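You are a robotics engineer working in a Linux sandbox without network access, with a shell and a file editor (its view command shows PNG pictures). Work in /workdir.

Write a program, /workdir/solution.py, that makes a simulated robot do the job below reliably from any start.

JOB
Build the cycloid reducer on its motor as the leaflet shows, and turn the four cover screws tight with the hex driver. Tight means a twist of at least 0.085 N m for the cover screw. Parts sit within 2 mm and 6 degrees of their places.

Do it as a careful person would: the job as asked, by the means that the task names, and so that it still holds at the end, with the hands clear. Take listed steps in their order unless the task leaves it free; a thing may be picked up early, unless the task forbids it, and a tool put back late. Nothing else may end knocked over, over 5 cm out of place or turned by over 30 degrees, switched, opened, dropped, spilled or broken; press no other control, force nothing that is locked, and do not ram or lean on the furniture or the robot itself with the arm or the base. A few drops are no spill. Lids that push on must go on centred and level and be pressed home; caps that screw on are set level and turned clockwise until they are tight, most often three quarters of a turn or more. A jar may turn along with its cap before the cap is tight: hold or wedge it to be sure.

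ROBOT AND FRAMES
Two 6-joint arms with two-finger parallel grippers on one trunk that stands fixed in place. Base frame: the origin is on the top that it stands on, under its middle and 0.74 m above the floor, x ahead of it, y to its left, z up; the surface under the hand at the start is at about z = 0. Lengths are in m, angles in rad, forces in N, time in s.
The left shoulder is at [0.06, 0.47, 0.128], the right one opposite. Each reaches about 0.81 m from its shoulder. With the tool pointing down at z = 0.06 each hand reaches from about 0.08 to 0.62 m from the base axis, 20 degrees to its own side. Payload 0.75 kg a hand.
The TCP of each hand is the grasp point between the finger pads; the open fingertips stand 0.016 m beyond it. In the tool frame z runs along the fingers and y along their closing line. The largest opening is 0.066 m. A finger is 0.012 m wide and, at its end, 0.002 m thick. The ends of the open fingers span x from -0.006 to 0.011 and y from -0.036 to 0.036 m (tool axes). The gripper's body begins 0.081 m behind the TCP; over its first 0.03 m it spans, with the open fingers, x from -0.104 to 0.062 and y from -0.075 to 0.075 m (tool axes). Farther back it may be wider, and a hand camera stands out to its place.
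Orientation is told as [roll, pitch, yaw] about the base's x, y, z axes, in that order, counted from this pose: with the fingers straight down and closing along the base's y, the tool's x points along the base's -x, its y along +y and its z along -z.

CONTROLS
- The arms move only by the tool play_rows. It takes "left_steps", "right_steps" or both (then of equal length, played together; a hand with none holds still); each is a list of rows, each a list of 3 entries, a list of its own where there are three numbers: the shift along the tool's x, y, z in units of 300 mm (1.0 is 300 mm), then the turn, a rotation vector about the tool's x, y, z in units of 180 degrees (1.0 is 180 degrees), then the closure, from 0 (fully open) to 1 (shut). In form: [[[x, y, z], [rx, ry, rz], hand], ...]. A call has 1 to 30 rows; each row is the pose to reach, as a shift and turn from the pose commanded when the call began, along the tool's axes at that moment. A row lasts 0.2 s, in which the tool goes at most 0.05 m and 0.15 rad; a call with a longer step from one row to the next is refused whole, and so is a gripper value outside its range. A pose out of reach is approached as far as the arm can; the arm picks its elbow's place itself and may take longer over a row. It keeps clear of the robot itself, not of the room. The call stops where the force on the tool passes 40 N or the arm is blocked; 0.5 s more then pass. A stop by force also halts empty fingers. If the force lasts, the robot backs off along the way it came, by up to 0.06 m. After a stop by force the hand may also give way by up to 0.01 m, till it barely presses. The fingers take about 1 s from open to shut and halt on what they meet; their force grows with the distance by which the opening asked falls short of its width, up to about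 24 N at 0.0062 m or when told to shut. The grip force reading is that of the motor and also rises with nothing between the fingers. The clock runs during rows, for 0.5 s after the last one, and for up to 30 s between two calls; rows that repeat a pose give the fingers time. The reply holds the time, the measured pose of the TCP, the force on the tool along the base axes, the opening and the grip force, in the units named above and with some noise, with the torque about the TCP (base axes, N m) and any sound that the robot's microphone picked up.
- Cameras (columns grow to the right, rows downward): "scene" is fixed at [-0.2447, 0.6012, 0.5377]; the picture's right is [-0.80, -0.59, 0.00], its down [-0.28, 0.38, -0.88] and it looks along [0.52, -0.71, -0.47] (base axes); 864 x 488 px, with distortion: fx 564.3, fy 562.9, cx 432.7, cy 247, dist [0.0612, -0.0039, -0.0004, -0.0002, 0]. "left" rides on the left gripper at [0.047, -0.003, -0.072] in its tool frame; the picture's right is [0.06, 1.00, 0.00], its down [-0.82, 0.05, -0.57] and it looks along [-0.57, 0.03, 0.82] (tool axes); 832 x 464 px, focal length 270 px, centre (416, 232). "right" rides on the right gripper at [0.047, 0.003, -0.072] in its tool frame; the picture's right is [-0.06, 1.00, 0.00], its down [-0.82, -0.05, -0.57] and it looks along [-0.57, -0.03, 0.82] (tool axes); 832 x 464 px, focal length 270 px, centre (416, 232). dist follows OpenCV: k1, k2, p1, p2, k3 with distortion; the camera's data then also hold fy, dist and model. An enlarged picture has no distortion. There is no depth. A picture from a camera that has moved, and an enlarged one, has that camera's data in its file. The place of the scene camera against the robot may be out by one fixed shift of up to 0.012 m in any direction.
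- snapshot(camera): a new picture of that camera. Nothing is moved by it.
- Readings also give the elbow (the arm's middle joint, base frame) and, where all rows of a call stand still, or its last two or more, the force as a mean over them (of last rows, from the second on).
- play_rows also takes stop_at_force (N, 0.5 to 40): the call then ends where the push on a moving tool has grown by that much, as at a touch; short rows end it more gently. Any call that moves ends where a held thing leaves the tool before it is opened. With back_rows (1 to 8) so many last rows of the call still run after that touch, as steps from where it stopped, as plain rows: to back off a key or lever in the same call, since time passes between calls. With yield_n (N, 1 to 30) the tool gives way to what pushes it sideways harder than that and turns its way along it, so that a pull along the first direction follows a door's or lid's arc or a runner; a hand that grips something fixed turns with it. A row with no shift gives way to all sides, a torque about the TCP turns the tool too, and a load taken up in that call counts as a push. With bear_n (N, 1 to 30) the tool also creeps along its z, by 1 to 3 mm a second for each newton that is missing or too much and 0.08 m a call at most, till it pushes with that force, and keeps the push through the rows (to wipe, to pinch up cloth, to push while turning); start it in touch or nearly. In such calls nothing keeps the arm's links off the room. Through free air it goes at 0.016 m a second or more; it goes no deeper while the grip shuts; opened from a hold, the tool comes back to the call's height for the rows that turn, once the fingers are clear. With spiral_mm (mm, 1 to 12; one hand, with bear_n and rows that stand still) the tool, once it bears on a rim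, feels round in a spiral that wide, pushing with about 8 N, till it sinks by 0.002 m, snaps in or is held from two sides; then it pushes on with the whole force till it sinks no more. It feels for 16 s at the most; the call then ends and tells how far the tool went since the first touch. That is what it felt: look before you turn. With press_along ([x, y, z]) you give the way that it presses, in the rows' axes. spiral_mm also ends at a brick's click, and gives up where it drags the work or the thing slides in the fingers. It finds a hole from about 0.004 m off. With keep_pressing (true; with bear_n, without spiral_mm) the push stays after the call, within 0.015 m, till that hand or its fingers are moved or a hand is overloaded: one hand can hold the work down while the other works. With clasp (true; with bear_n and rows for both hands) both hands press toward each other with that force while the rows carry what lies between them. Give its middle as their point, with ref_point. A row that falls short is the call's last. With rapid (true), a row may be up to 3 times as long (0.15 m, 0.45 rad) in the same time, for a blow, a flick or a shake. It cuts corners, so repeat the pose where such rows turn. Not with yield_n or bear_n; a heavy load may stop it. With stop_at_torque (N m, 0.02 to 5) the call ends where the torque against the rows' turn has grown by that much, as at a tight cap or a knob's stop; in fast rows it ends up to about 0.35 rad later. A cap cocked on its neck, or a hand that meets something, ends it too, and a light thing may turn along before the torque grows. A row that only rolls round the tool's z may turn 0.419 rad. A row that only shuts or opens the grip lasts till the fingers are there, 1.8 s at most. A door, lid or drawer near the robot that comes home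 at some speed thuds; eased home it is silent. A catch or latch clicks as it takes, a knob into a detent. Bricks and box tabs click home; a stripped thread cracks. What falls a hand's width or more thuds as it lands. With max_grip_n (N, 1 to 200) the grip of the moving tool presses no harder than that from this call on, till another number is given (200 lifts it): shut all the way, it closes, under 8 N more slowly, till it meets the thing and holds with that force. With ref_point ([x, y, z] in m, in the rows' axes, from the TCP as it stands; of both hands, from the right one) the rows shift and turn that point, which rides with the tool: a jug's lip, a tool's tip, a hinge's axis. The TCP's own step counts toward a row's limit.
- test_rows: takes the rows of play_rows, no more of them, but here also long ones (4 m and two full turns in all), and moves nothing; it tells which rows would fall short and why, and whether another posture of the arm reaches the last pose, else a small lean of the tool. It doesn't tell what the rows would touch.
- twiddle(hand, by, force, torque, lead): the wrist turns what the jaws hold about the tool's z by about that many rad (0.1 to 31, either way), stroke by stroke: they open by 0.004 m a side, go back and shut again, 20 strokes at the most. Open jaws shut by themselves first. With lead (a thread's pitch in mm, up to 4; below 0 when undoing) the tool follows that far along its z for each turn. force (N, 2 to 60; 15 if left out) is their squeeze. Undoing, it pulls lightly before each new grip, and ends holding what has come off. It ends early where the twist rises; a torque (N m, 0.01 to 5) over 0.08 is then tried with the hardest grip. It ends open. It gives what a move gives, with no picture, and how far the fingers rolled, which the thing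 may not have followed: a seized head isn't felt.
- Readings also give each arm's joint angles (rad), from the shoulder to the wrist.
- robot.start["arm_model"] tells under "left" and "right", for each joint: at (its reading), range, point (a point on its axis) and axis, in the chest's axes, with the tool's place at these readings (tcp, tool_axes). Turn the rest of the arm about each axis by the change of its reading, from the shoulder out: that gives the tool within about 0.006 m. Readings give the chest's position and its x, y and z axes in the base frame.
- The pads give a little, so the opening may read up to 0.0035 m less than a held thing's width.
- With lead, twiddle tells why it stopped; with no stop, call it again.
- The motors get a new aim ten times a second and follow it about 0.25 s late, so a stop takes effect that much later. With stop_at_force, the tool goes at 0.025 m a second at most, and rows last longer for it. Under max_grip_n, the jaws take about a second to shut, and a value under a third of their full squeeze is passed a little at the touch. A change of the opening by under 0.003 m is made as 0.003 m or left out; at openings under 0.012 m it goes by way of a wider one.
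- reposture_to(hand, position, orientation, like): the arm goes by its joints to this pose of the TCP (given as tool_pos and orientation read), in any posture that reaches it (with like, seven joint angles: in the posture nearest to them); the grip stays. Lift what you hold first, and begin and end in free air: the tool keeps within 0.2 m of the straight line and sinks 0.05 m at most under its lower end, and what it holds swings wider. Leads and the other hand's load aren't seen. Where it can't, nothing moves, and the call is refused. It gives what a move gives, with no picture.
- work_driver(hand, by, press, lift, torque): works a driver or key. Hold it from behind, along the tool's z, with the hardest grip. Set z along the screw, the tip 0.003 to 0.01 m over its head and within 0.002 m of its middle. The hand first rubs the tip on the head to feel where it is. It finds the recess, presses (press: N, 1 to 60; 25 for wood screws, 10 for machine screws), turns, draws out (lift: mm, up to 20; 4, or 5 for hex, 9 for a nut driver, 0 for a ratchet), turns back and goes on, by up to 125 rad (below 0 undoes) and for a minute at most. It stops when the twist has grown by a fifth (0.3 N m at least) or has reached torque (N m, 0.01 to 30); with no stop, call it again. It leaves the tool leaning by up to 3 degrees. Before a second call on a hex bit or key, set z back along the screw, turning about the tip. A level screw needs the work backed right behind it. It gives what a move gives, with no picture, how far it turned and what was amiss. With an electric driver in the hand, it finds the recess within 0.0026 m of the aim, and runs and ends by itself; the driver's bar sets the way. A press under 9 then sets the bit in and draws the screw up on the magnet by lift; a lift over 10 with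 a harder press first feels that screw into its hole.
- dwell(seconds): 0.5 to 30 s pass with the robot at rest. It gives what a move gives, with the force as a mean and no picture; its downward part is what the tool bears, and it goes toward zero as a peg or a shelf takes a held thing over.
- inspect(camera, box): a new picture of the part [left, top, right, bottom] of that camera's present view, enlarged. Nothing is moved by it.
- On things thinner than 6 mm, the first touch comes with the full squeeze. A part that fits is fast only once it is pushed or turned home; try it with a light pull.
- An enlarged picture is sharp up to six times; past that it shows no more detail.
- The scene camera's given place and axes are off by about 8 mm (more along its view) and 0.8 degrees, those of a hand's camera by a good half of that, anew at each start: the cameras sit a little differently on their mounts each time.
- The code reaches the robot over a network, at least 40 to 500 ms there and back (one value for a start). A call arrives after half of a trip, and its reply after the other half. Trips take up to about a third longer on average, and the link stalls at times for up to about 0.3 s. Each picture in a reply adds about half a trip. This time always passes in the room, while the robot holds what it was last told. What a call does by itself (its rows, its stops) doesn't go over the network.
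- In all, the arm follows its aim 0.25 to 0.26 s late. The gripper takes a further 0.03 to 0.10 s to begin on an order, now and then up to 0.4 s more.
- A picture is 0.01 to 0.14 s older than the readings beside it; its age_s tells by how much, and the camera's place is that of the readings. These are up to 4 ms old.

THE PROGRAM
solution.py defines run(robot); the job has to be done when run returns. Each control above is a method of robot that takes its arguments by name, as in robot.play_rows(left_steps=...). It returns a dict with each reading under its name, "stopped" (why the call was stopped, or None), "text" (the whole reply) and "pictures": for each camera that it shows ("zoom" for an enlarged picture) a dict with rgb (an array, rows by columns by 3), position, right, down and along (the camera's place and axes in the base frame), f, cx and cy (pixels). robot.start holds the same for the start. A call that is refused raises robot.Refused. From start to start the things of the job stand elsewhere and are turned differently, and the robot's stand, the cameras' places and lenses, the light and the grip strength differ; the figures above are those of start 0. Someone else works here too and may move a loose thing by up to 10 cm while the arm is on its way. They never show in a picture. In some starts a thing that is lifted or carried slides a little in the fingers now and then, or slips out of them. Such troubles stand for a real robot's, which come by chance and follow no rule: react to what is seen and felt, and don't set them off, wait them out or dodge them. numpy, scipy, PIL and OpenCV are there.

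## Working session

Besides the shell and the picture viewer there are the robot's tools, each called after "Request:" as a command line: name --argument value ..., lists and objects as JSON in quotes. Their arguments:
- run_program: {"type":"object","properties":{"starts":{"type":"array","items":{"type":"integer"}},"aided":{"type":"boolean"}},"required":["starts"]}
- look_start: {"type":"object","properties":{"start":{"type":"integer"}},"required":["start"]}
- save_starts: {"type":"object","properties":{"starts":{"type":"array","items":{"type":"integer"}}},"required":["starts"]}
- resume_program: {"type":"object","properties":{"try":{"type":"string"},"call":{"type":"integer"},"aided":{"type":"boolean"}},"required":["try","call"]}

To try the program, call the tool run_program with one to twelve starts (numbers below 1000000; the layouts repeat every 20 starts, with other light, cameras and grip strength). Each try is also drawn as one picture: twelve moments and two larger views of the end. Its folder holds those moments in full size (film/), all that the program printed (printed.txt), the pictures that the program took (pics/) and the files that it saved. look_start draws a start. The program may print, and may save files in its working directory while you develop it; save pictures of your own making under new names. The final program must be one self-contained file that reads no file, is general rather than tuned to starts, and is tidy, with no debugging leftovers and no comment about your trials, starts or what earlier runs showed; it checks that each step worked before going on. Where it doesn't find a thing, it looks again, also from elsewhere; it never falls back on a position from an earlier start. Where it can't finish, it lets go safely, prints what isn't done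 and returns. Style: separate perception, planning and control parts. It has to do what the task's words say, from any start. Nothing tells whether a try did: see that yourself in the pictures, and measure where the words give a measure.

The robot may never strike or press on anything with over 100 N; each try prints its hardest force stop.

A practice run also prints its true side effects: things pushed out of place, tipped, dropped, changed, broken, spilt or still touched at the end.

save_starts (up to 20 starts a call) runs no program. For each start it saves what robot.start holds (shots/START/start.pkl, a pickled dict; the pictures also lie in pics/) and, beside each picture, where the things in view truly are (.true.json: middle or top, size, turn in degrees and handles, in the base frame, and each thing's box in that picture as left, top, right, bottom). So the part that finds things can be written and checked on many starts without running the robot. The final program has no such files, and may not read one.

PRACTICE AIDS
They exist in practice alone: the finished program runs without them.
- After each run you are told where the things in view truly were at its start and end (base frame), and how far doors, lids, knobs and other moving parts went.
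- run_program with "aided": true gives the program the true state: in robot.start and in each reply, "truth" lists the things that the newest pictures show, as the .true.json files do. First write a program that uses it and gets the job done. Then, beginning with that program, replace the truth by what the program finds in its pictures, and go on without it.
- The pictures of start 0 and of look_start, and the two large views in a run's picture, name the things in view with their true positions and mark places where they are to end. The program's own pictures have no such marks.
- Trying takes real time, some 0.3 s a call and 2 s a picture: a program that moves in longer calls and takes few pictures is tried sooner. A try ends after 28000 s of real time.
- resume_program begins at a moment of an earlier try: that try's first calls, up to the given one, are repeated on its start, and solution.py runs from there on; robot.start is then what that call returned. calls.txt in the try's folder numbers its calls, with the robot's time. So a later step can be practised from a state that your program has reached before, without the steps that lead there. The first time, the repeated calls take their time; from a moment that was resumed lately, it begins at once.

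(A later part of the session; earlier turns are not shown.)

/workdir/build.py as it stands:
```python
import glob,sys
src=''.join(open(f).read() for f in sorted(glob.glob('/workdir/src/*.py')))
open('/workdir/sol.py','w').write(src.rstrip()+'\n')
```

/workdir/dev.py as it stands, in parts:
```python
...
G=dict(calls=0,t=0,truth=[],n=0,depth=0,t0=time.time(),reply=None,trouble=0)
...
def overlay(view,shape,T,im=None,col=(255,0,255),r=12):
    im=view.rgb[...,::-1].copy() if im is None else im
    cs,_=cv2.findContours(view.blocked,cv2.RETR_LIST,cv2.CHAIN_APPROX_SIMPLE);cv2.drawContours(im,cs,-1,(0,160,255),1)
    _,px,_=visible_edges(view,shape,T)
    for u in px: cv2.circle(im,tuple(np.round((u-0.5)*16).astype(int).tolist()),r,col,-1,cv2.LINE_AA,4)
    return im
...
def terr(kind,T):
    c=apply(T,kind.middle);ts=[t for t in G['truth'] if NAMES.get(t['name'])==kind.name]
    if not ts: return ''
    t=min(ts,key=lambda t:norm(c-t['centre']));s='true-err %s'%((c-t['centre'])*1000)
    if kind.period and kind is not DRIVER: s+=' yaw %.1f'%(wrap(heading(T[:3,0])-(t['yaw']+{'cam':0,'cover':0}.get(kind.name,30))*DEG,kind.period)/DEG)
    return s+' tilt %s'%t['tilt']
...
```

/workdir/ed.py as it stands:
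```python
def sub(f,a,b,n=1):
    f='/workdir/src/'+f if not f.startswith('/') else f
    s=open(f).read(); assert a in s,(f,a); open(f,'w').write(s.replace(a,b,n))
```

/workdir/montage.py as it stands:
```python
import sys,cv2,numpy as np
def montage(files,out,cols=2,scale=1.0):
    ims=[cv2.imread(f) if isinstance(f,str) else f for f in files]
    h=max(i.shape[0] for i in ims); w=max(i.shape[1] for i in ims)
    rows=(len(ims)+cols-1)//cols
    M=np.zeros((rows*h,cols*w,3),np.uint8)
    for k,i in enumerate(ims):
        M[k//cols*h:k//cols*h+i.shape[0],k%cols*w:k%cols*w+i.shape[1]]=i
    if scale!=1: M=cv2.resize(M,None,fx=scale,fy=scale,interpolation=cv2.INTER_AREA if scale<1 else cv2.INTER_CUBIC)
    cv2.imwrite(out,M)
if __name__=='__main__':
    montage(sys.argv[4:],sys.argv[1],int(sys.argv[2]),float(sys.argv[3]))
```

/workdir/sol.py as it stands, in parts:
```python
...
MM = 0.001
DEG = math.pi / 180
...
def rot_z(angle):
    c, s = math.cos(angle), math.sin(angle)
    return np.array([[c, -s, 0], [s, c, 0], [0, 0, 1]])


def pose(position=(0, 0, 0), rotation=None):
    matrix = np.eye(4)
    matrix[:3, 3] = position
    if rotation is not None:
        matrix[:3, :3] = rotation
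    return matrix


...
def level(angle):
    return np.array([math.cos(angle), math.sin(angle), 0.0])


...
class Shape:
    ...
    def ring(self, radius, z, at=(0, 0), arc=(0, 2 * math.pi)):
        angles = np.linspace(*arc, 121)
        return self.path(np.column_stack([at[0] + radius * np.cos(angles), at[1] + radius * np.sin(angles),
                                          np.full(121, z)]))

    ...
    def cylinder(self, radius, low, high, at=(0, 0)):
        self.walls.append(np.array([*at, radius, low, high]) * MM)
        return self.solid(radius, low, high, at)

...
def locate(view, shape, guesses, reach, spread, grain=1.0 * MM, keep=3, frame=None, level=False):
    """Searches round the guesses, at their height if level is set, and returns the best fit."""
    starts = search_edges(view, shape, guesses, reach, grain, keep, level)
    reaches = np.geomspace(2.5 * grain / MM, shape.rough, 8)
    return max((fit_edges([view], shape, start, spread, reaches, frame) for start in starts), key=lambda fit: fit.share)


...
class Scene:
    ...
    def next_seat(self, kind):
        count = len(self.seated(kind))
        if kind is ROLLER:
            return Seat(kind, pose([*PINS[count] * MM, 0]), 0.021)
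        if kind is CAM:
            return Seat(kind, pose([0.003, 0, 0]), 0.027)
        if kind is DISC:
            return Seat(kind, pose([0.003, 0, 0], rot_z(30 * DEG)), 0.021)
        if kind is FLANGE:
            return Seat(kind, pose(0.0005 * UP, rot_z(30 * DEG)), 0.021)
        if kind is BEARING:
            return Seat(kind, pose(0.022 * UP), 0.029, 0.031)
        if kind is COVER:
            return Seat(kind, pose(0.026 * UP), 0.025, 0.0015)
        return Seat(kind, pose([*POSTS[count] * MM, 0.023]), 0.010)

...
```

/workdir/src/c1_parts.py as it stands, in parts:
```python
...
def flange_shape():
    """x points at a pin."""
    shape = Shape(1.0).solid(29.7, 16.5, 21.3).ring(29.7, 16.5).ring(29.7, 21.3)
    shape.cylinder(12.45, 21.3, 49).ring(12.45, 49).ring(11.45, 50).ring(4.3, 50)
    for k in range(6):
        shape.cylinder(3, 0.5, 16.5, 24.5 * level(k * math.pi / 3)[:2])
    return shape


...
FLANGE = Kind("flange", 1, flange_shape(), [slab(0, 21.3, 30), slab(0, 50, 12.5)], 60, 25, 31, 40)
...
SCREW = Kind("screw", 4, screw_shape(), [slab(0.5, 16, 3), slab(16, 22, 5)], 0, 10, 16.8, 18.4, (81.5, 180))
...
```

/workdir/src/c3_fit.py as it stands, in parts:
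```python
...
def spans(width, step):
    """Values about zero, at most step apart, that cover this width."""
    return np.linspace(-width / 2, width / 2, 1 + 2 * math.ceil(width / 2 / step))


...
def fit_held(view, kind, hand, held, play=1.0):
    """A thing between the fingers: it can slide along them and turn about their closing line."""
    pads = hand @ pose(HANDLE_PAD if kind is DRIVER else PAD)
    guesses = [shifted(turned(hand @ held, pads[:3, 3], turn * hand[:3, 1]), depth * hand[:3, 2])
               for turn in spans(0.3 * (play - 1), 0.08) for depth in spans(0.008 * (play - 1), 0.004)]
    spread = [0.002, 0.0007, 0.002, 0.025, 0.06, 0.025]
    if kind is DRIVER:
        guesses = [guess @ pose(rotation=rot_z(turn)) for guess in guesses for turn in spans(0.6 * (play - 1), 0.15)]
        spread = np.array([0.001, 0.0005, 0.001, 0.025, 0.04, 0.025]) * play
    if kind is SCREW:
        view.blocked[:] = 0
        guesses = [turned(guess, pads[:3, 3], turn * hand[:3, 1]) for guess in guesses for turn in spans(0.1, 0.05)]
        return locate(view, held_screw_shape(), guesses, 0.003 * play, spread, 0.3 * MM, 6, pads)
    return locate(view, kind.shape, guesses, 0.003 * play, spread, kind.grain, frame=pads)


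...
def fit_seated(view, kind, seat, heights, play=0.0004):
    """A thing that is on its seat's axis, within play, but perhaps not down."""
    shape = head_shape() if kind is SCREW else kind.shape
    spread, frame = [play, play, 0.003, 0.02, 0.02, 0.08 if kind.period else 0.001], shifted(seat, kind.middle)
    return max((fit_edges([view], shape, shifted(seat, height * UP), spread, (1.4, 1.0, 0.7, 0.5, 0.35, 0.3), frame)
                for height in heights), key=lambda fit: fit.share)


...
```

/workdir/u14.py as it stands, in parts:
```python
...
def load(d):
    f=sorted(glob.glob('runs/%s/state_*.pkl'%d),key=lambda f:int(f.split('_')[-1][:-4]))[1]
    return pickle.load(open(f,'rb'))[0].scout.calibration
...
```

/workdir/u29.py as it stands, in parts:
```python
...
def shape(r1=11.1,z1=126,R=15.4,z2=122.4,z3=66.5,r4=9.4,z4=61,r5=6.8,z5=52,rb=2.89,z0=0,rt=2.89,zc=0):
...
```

View /workdir/v/m.png

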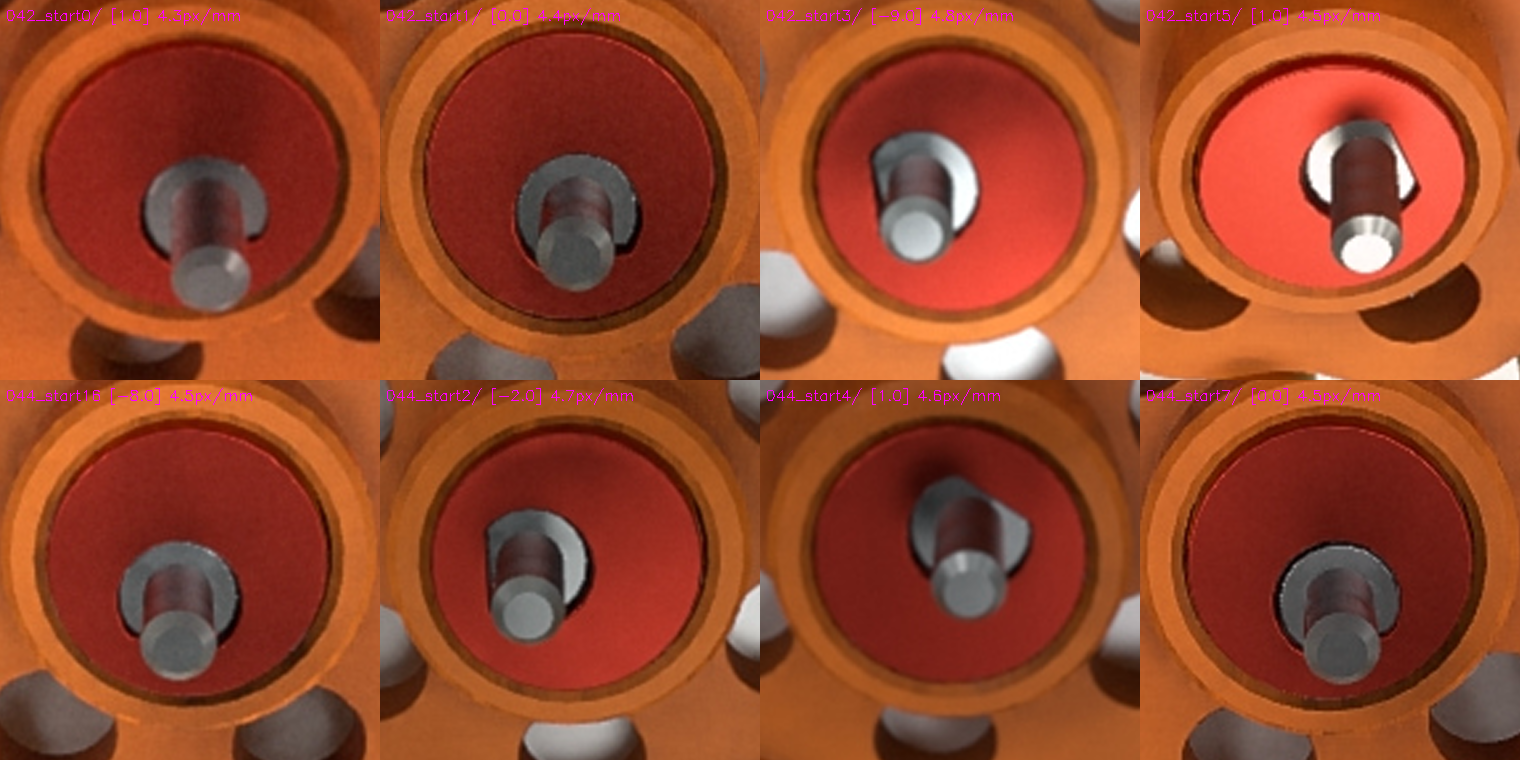

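```bash
cd /workdir && grep -H -E "take .* flange" runs/04[24]_start*/log.txt | cut -c1-140; python3 montage.py v/m.png 3 0.6 $(for d in runs/042_start0 runs/042_start1 runs/042_start5 runs/044_start4 runs/044_start16 runs/044_start2; do ls $d/fits/*held_flange.jpg | tail -1; done) runs/044_start4/fits/*fallen_flange.jpg runs/044_start4/fits/*resting_flange.jpg runs/044_start4/fits/*seated_flange.jpg; grep -E "flange" runs/044_start4/log.txt | cut -c1-170
```

```text
runs/042_start0/log.txt:[485 696s]  take left flange at [350. 169.  24.] lean 24 cost 0.3
runs/042_start1/log.txt:[447 600s]  take left flange at [235. 354.  25.] lean 1 cost 0.0
runs/042_start3/log.txt:[498 824s]  take left flange at [477. 350.  25.] lean 1 cost 0.0
runs/042_start5/log.txt:[430 704s]  take left flange at [423. 130.  25.] lean 23 cost 0.3
runs/044_start16/log.txt:[415 621s]  take right flange at [405. -79.  26.] lean 23 cost 0.3
runs/044_start2/log.txt:[424 614s]  take left flange at [440. 134.  25.] lean 23 cost 0.3
runs/044_start4/log.txt:[533 823s]  take left flange at [441. 323.  25.] lean 11 cost 0.2
runs/044_start7/log.txt:[410 579s]  take left flange at [176. 119.  25.] lean 1 cost 0.0
[74 118s] find_parts -> {'roller': 7, 'cam': 1, 'disc': 1, 'flange': 1, 'bearing': 1, 'cover': 1, 'screw': 4}
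[176 262s] find_parts -> {'roller': 5, 'cam': 1, 'disc': 1, 'flange': 1, 'bearing': 1, 'cover': 1, 'screw': 4}
[461 715s] find_parts -> {'cam': 1, 'disc': 1, 'flange': 1, 'bearing': 1, 'cover': 1, 'screw': 4}
[530 817s] fit ===== flange 0
[533 823s]  087_fallen_flange 0.60/519 [ -1.6  -0.6  -0.2  -0.1   0.8 -14.6] true-err [ 2.6 -6.3 -0.2] yaw -1.6 tilt 0 0.1s
[533 823s]  take left flange at [441. 323.  25.] lean 11 cost 0.2
[536 827s]   088_resting_flange 0.74/459 [-0.1  0.8 -0.1 -0.2 -0.1  0. ] true-err [ 2.6 -5.5 -0.3] yaw -1.6 tilt 0 0.0s
[551 847s]   089_held_flange 0.61/312 [-0.1  0.2 -1.  -0.1 -0.2 -0.2] true-err [-4.  -3.8 -0.3] yaw 3.3 tilt 0 0.0s
[551 847s]   090_held_flange 0.61/312 [-0.1  0.2 -1.  -0.1 -0.2 -0.2] true-err [-4.  -3.8 -0.3] yaw 3.4 tilt 0 0.1s
[571 879s]  092_seated_flange 0.67/457 [-0.2  0.2  0.3  0.6  0.2 -0.4] true-err [-3.8 -3.7 -0.6] yaw 6.3 tilt 0 0.0s
```

View /workdir/v/m.png

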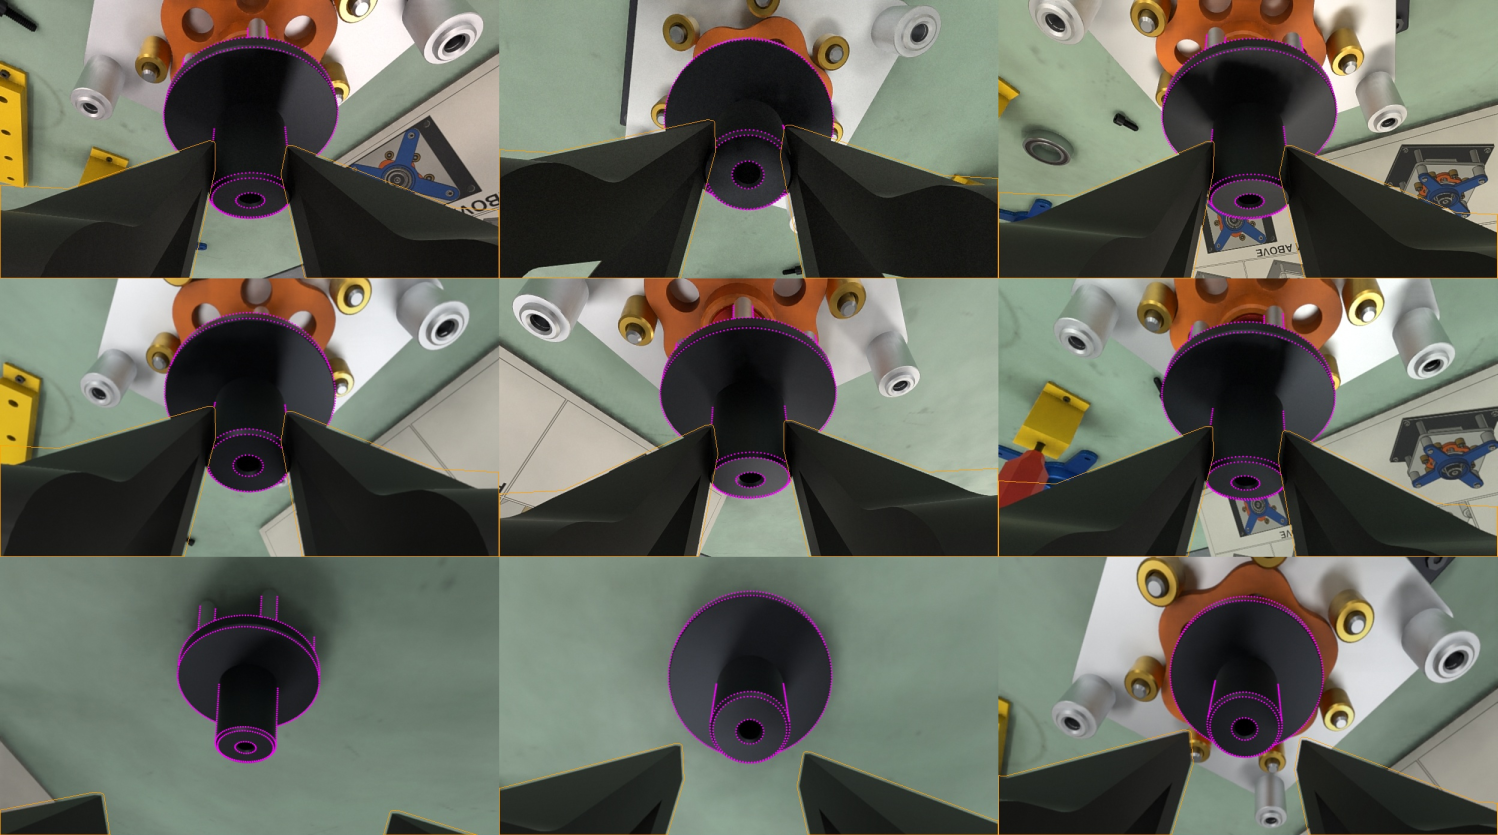

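```bash
cd /workdir && python3 - <<'E'
from ed import sub
sub('c1_parts.py','''        shape.cylinder(3, 0.5, 16.5, 24.5 * level(k * math.pi / 3)[:2])
''','''        at = 24.5 * level(k * math.pi / 3)[:2]
        shape.cylinder(3, 0.5, 16.5, at).ring(3, 0.6, at)
''')
sub('c3_fit.py','''    if kind is SCREW:
        view.blocked[:] = 0''','''    if kind is FLANGE:
        guesses = [guess @ pose(rotation=rot_z(turn)) for guess in guesses for turn in spans(0.24, 0.04)]
        return locate(view, kind.shape, guesses, 0.003 * play, spread[:3] + [0.06] * 3, 0.6 * MM, 7, pads)
    if kind is SCREW:
        view.blocked[:] = 0''')
E
cat ed.py; python3 build.py; cat > u38.py <<'E'
import glob
from dev import *
ims=[]
for d in ['042_start0','042_start5','044_start16','044_start2','044_start4','042_start1']:
    f=sorted(glob.glob('runs/%s/fits/*held_flange.pkl'%d))[-1]
    name,a,kw,P,truth=pickle.load(open(f,'rb'));G['truth']=truth;v,k,h,g=a[:4];o=[]
    for e in (-7,-4,0,3,6):
        r=fit_held(v,k,h,g@pose(rotation=rot_z(e*DEG)));o.append('%s(%.2f)'%(terr(k,r.pose).split('yaw')[1][:5],r.share))
    ims.append(overlay(v,k.shape,r.pose)[:200,200:630])
    f=sorted(glob.glob('runs/%s/fits/*seated_flange.pkl'%d))[-1]
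    name,a,kw,P,truth=pickle.load(open(f,'rb'));G['truth']=truth;v,k,s,hs=a[:4];o.append('| seated')
    for e in (-6,-3,0,3,6):
        r=fit_seated(v,k,s@pose(rotation=rot_z(e*DEG)),[0]);o.append('%s(%.2f)'%(terr(k,r.pose).split('yaw')[1][:5],r.share))
    ims.append(overlay(v,k.shape,r.pose)[60:260,200:630])
    print(d,*o)
cv2.imwrite('v/m.png',np.vstack([np.hstack(ims[i:i+4]) for i in range(0,len(ims),4)]))
E
python3 u38.py
```

```text
def sub(f,a,b,n=1):
    f='/workdir/src/'+f if not f.startswith('/') else f
    s=open(f).read(); assert a in s,(f,a); open(f,'w').write(s.replace(a,b,n))
042_start0  0.1 (0.56)  0.1 (0.56)  0.1 (0.56)  0.1 (0.56)  0.1 (0.56) | seated  -5.5(0.69)  -0.8(0.70)  -0.5(0.70)  3.6 (0.71)  4.6 (0.71)
042_start5  0.3 (0.60)  0.4 (0.59)  0.4 (0.59)  0.3 (0.60)  0.4 (0.59) | seated  -3.5(0.73)  -0.1(0.76)  -0.0(0.76)  1.9 (0.75)  4.8 (0.74)
044_start16  -0.5(0.58)  -0.4(0.58)  -0.4(0.58)  -0.4(0.58)  -0.4(0.58) | seated  -6.1(0.59)  -2.2(0.59)  -0.2(0.60)  -0.2(0.61)  8.4 (0.57)
044_start2  -0.3(0.54)  -0.3(0.54)  -0.2(0.54)  -0.3(0.54)  -0.2(0.54) | seated  -5.0(0.60)  -1.0(0.61)  -0.8(0.60)  5.1 (0.60)  5.5 (0.60)
044_start4  -1.1(0.63)  -1.1(0.64)  10.3(0.64)  10.3(0.64)  10.2(0.64) | seated  1.3 (0.67)  1.9 (0.68)  5.4 (0.67)  9.7 (0.66)  15.0(0.68)
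042_start1  -9.4(0.82)  -4.0(0.82)  0.4 (0.82)  5.5 (0.83)  3.4 (0.83) | seated  -6.0(0.87)  -4.3(0.88)  -0.3(0.88)  1.9 (0.87)  5.4 (0.88)
```

View /workdir/v/m.png

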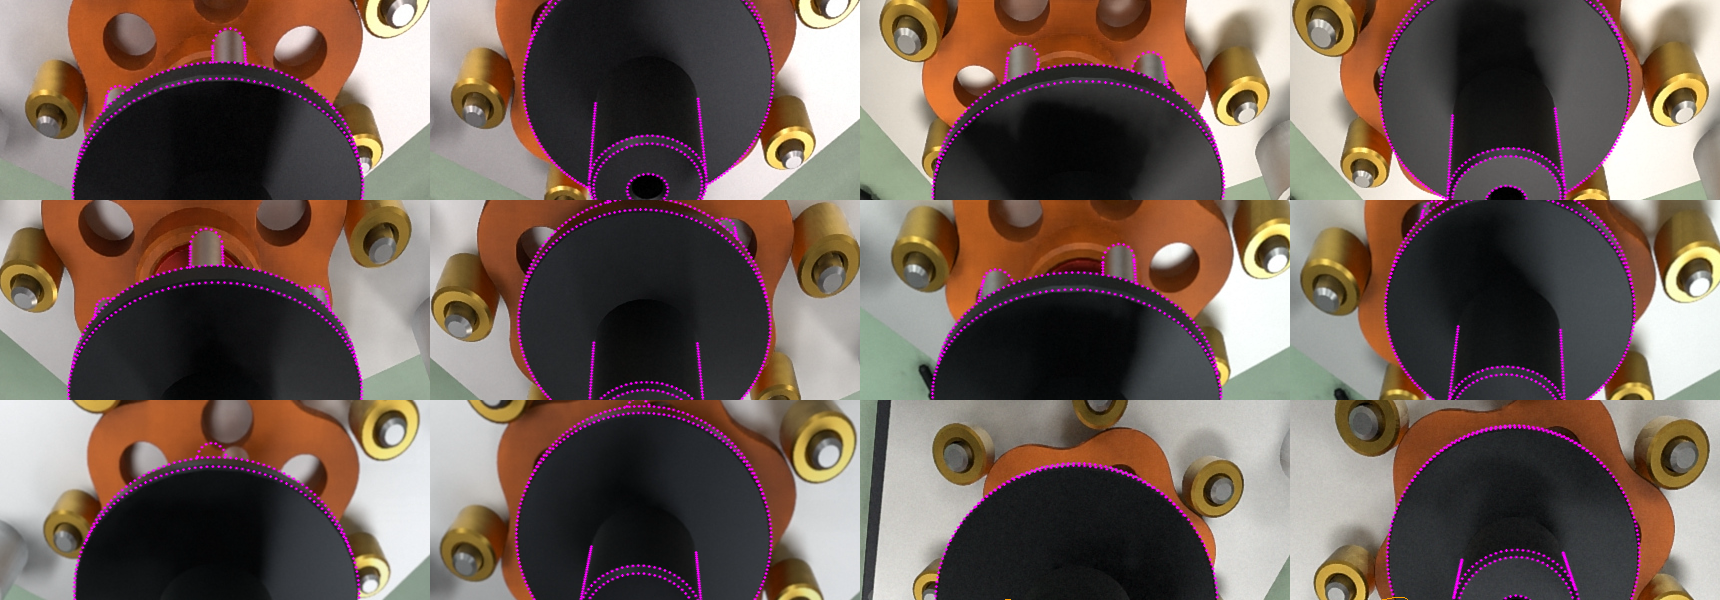

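```bash
cd /workdir && cat u6.py | head -50; cat src/a_math.py | head -150; tail -8 src/e3_grasp.py
```

```text
from u2 import *
class FA:
    def __init__(s,side): s.side=side;s.chain=Chain(side)
def scene(n):
    import os
    f='v/scene%d.pkl'%n
    if os.path.exists(f):
        fx,th,M=pickle.load(open(f,'rb'));S=Scene();S.fixtures=fx;K={k.name:k for k in PARTS+[DRIVER]};S.things=[Thing(K[k],p,s) for k,p,s in th];return S,M
    V,T,M=load(n);S=Scene();S.find_fixtures(V,['rack','leaflet']);S.fixtures['motor']=M;S.find_parts(V);e=[]
    for k in PARTS:
        tr=[t for kk,t in T if kk==k.name]
        if len(S.loose(k))!=k.count: print(n,'MISSING',k.name)
        for t in S.loose(k):
            u=min(tr,key=lambda u:norm(t.middle-u['centre']));e.append(norm(t.middle-u['centre']))
            if k in(CAM,DISC,FLANGE): t.pose=pose(t.pose[:3,3],rot_z((u['yaw']+(0 if k is CAM else 30))*DEG))
    print(n,'max err %.1f'%(max(e)*1000),np.round(S.fixtures['rack'][:2,3]-M[:2,3],4))
    pickle.dump((S.fixtures,[(t.kind.name,t.pose,t.seated) for t in S.things],M),open(f,'wb'));return S,M
def seats(M):
    return [(ROLLER,M@pose([*p*MM,0]),.021) for p in PINS]+[(CAM,M@pose([.003,0,0]),.027),(DISC,M@pose([.003,0,0],rot_z(30*DEG)),.021),(FLANGE,M@pose([0,0,.0005],rot_z(30*DEG)),.021),(BEARING,M@pose([0,0,.045]),.006),(COVER,M@pose([0,0,.026]),.025)]+[(SCREW,M@pose([*p*MM,.025]),.008) for p in POSTS]
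if __name__=='__main__':
  arms=[FA('left'),FA('right')]
  for n in map(int,sys.argv[1:]):
    S,M=scene(n);o=[];t0=time.time()
    for k,seat,entry in seats(M):
        t=min(S.loose(k),key=lambda t:norm(t.middle-seat[:3,3]));s=''
        for leg in range(3):
            p,final=Planner(S,arms,t,[]).plan(seat,entry+.018)
            if not p.arm: s+='FAIL(%.2f,%.2f)'%tuple(t.middle[:2]);break
            s+='%s%.1f%s'%(p.arm.side[0],p.cost,'' if final else '>' if p.grasp.width==k.width else '>>');t.pose=p.target
            if final: break
        t.pose=seat if k is not BEARING else shifted(seat,-.023*UP);t.seated=True;o.append(s if k is ROLLER else k.name[:2]+':'+s)
    print(n,*o,'%.0fs'%(time.time()-t0),flush=True)
import collections
import contextlib
import functools
import math

import cv2
import numpy as np
from scipy.ndimage import gaussian_filter1d
from scipy.spatial.transform import Rotation

# ======================================================================================
# Geometry.  A pose is a 4 x 4 matrix; lengths are in m and angles in rad.
# ======================================================================================

MM = 0.001
DEG = math.pi / 180
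UP = np.array([0.0, 0.0, 1.0])
FINGERS_DOWN = np.diag([-1.0, 1.0, -1.0])
PAD = np.array([3.0, 0, 14.0]) * MM
HANDLE_PAD = np.array([2.0, 0, 4.0]) * MM
YAWS = np.arange(24) * 15 * DEG


def rot(vector):
    return cv2.Rodrigues(np.asarray(vector, float))[0]


def rot_vector(matrix):
    return Rotation.from_matrix(matrix).as_rotvec()


def rot_y(angle):
    c, s = math.cos(angle), math.sin(angle)
    return np.array([[c, 0, s], [0, 1, 0], [-s, 0, c]])


def rot_z(angle):
    c, s = math.cos(angle), math.sin(angle)
    return np.array([[c, -s, 0], [s, c, 0], [0, 0, 1]])


def pose(position=(0, 0, 0), rotation=None):
    matrix = np.eye(4)
    matrix[:3, 3] = position
    if rotation is not None:
        matrix[:3, :3] = rotation
    return matrix


def inverse(matrix):
    return pose(-matrix[:3, :3].T @ matrix[:3, 3], matrix[:3, :3].T)


def apply(matrix, points):
    return np.asarray(points, float) @ matrix[:3, :3].T + matrix[:3, 3]


def shifted(matrix, shift):
    return pose(matrix[:3, 3] + shift, matrix[:3, :3])


def turned(matrix, centre, turn):
    """The pose turned about a point by a rotation vector."""
    return pose(centre - rot(turn) @ centre, rot(turn)) @ matrix


def twist_pose(twist):
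    return pose(twist[:3], rot(twist[3:]))


def pose_twist(matrix):
    return np.r_[matrix[:3, 3], rot_vector(matrix[:3, :3])]


def difference(goal, start):
    """Shift and turn from one pose to another, along the axes of the frame they are given in."""
    return np.r_[goal[:3, 3] - start[:3, 3], rot_vector(goal[:3, :3] @ start[:3, :3].T)]


def between(start, goal, share):
    step = difference(goal, start) * share
    return pose(start[:3, 3] + step[:3], rot(step[3:]) @ start[:3, :3])


def norm(vector):
    return float(np.linalg.norm(vector))


def unit(vector):
    return np.asarray(vector, float) / max(norm(vector), 1e-12)


def wrap(angle, period=2 * math.pi):
    return (angle + period / 2) % period - period / 2


def heading(vector):
    return math.atan2(vector[1], vector[0])


def level(angle):
    return np.array([math.cos(angle), math.sin(angle), 0.0])


def angle_between(a, b):
    return math.atan2(norm(np.cross(a, b)), float(np.dot(a, b)))


def turn_onto(a, b):
    """The smallest rotation that takes direction a to direction b."""
    return rot(unit(np.cross(a, b)) * angle_between(a, b))


def hand_rotation(yaw, pitch=0.0):
    """Fingers down, leaning by pitch about their closing line, then turned by yaw."""
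    return rot_z(yaw) @ rot_y(pitch) @ FINGERS_DOWN


        return min(plans, key=lambda plan: plan.cost)


def setback_cost(setbacks, arm, hand):
    return sum(2.5 * math.exp(-norm(difference(hand, other) / np.repeat((0.06, 0.6), 3)) ** 2)
               for culprit, other in setbacks if culprit is arm)
```

```bash
cd /workdir && cat src/d_chain.py | head -150
```

```text
# ======================================================================================
# Planning: the arm's chain of joints
# ======================================================================================


class Chain:
    """Base, shoulder, elbow, forearm roll, wrist pitch and spin, signed as they are read."""

    UPPER, FORE, HAND, BEND = 0.30585, 0.30, 0.1997, 0.196
    LOW = np.array([-3.054, -1.815, 0.035, -3.054, -1.833, -3.054])
    HIGH = np.array([3.054, 1.222, 3.107, 3.054, 2.199, 3.054])
    GIVE = np.array([0, 10.9, 10.5, 40.6, 14.9, 0]) * 1e-3
    FRICTION = np.array([2.4, 3.3, 6.7, 3.1, 3.4, 2.7]) * 1e-3
    LOAD_FRICTION = np.array([0, 0.56, 0.07, 0.2, 0.2, 0])

    def __init__(self, side):
        self.outward = 1 if side == "left" else -1
        self.shoulder = np.array([0.06, 0.47 * self.outward, 0.128])
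        self.signs = np.array([-self.outward, 1, 1, -self.outward, 1, -self.outward])
        self.swivel, self.offsets, self.tip = 0.0, np.zeros(6), np.zeros(6)

    def frames(self, angles):
        """The hand's pose, and a point on each joint's axis with the direction of that axis."""
        q = np.asarray(angles) * self.signs
        base = rot_z(q[0])
        fore = base @ rot_y(q[1] + q[2])
        rolled = fore @ rot_z(q[3])
        hand = rolled @ rot_y(q[4]) @ rot_z(q[5])
        elbow = self.shoulder + self.UPPER * (base @ rot_y(q[1] + self.BEND))[:, 2]
        wrist = elbow + self.FORE * fore[:, 2]
        points = np.array([self.shoulder, self.shoulder, elbow, wrist, wrist, wrist])
        axes = np.array([UP, base[:, 1], base[:, 1], fore[:, 2], rolled[:, 1], hand[:, 2]]) * self.signs[:, None]
        return pose(wrist + self.HAND * hand[:, 2], hand), points, axes

    def hand(self, angles):
        return self.frames(angles)[0]

    def command(self, angles, senses=0.0, press=0.0, point=(0, 0, 0)):
        """The pose to command so that the soft joints come to these angles, moving in these senses (-1 to 1),
        while this point of the hand presses straight down with a force (N)."""
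        hand, points, axes = self.frames(angles)
        levers = hand[:3, 3] - points + 1.89 * (points[3] - points) - press / 2.3 * (apply(hand, point) - points)
        levers[:2] += 1.82 * (points[2] - points[:2])
        sag = self.GIVE * np.cross(axes, levers)[:, 2]
        return self.hand(angles + sag + senses * (self.FRICTION + self.LOAD_FRICTION * np.abs(sag)))

    def angles(self, hand):
        """The joint angles for a pose of the hand, elbow up; None beyond the arm's length."""
        wrist = hand[:3, 3] - self.HAND * hand[:3, 2] - self.shoulder
        bend = (wrist @ wrist - self.UPPER ** 2 - self.FORE ** 2) / (2 * self.UPPER * self.FORE)
        if abs(bend) >= 1:
            return None
        bend, base = math.acos(bend), heading(wrist)
        lean = math.atan2(math.hypot(*wrist[:2]), wrist[2])
        lean -= math.atan2(self.FORE * math.sin(bend), self.UPPER + self.FORE * math.cos(bend))
        rest = (rot_z(base) @ rot_y(lean + bend)).T @ hand[:3, :3]
        return self.signs * [base, lean - self.BEND, bend + self.BEND, math.atan2(rest[1, 2], rest[0, 2]),
                             math.acos(min(1.0, rest[2, 2])), math.atan2(rest[2, 1], -rest[2, 0])]

    def true_frames(self, angles):
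        """The frames as they really are at these readings: the arm is off by a swivel about the trunk,
        by an offset in each joint and by a twist at the fingertips."""
        hand, points, axes = self.frames(angles + self.offsets)
        swivel = rot_z(self.swivel)
        return pose(rotation=swivel) @ hand @ twist_pose(self.tip), points @ swivel.T, axes @ swivel.T

    def true_hand(self, angles):
        return self.true_frames(angles)[0]

    def reach(self, hand):
        """The readings at which the fingers really have this pose; None where they can't."""
        angles = self.angles(pose(rotation=rot_z(-self.swivel)) @ hand @ inverse(twist_pose(self.tip)))
        return None if angles is None else angles - self.offsets
```

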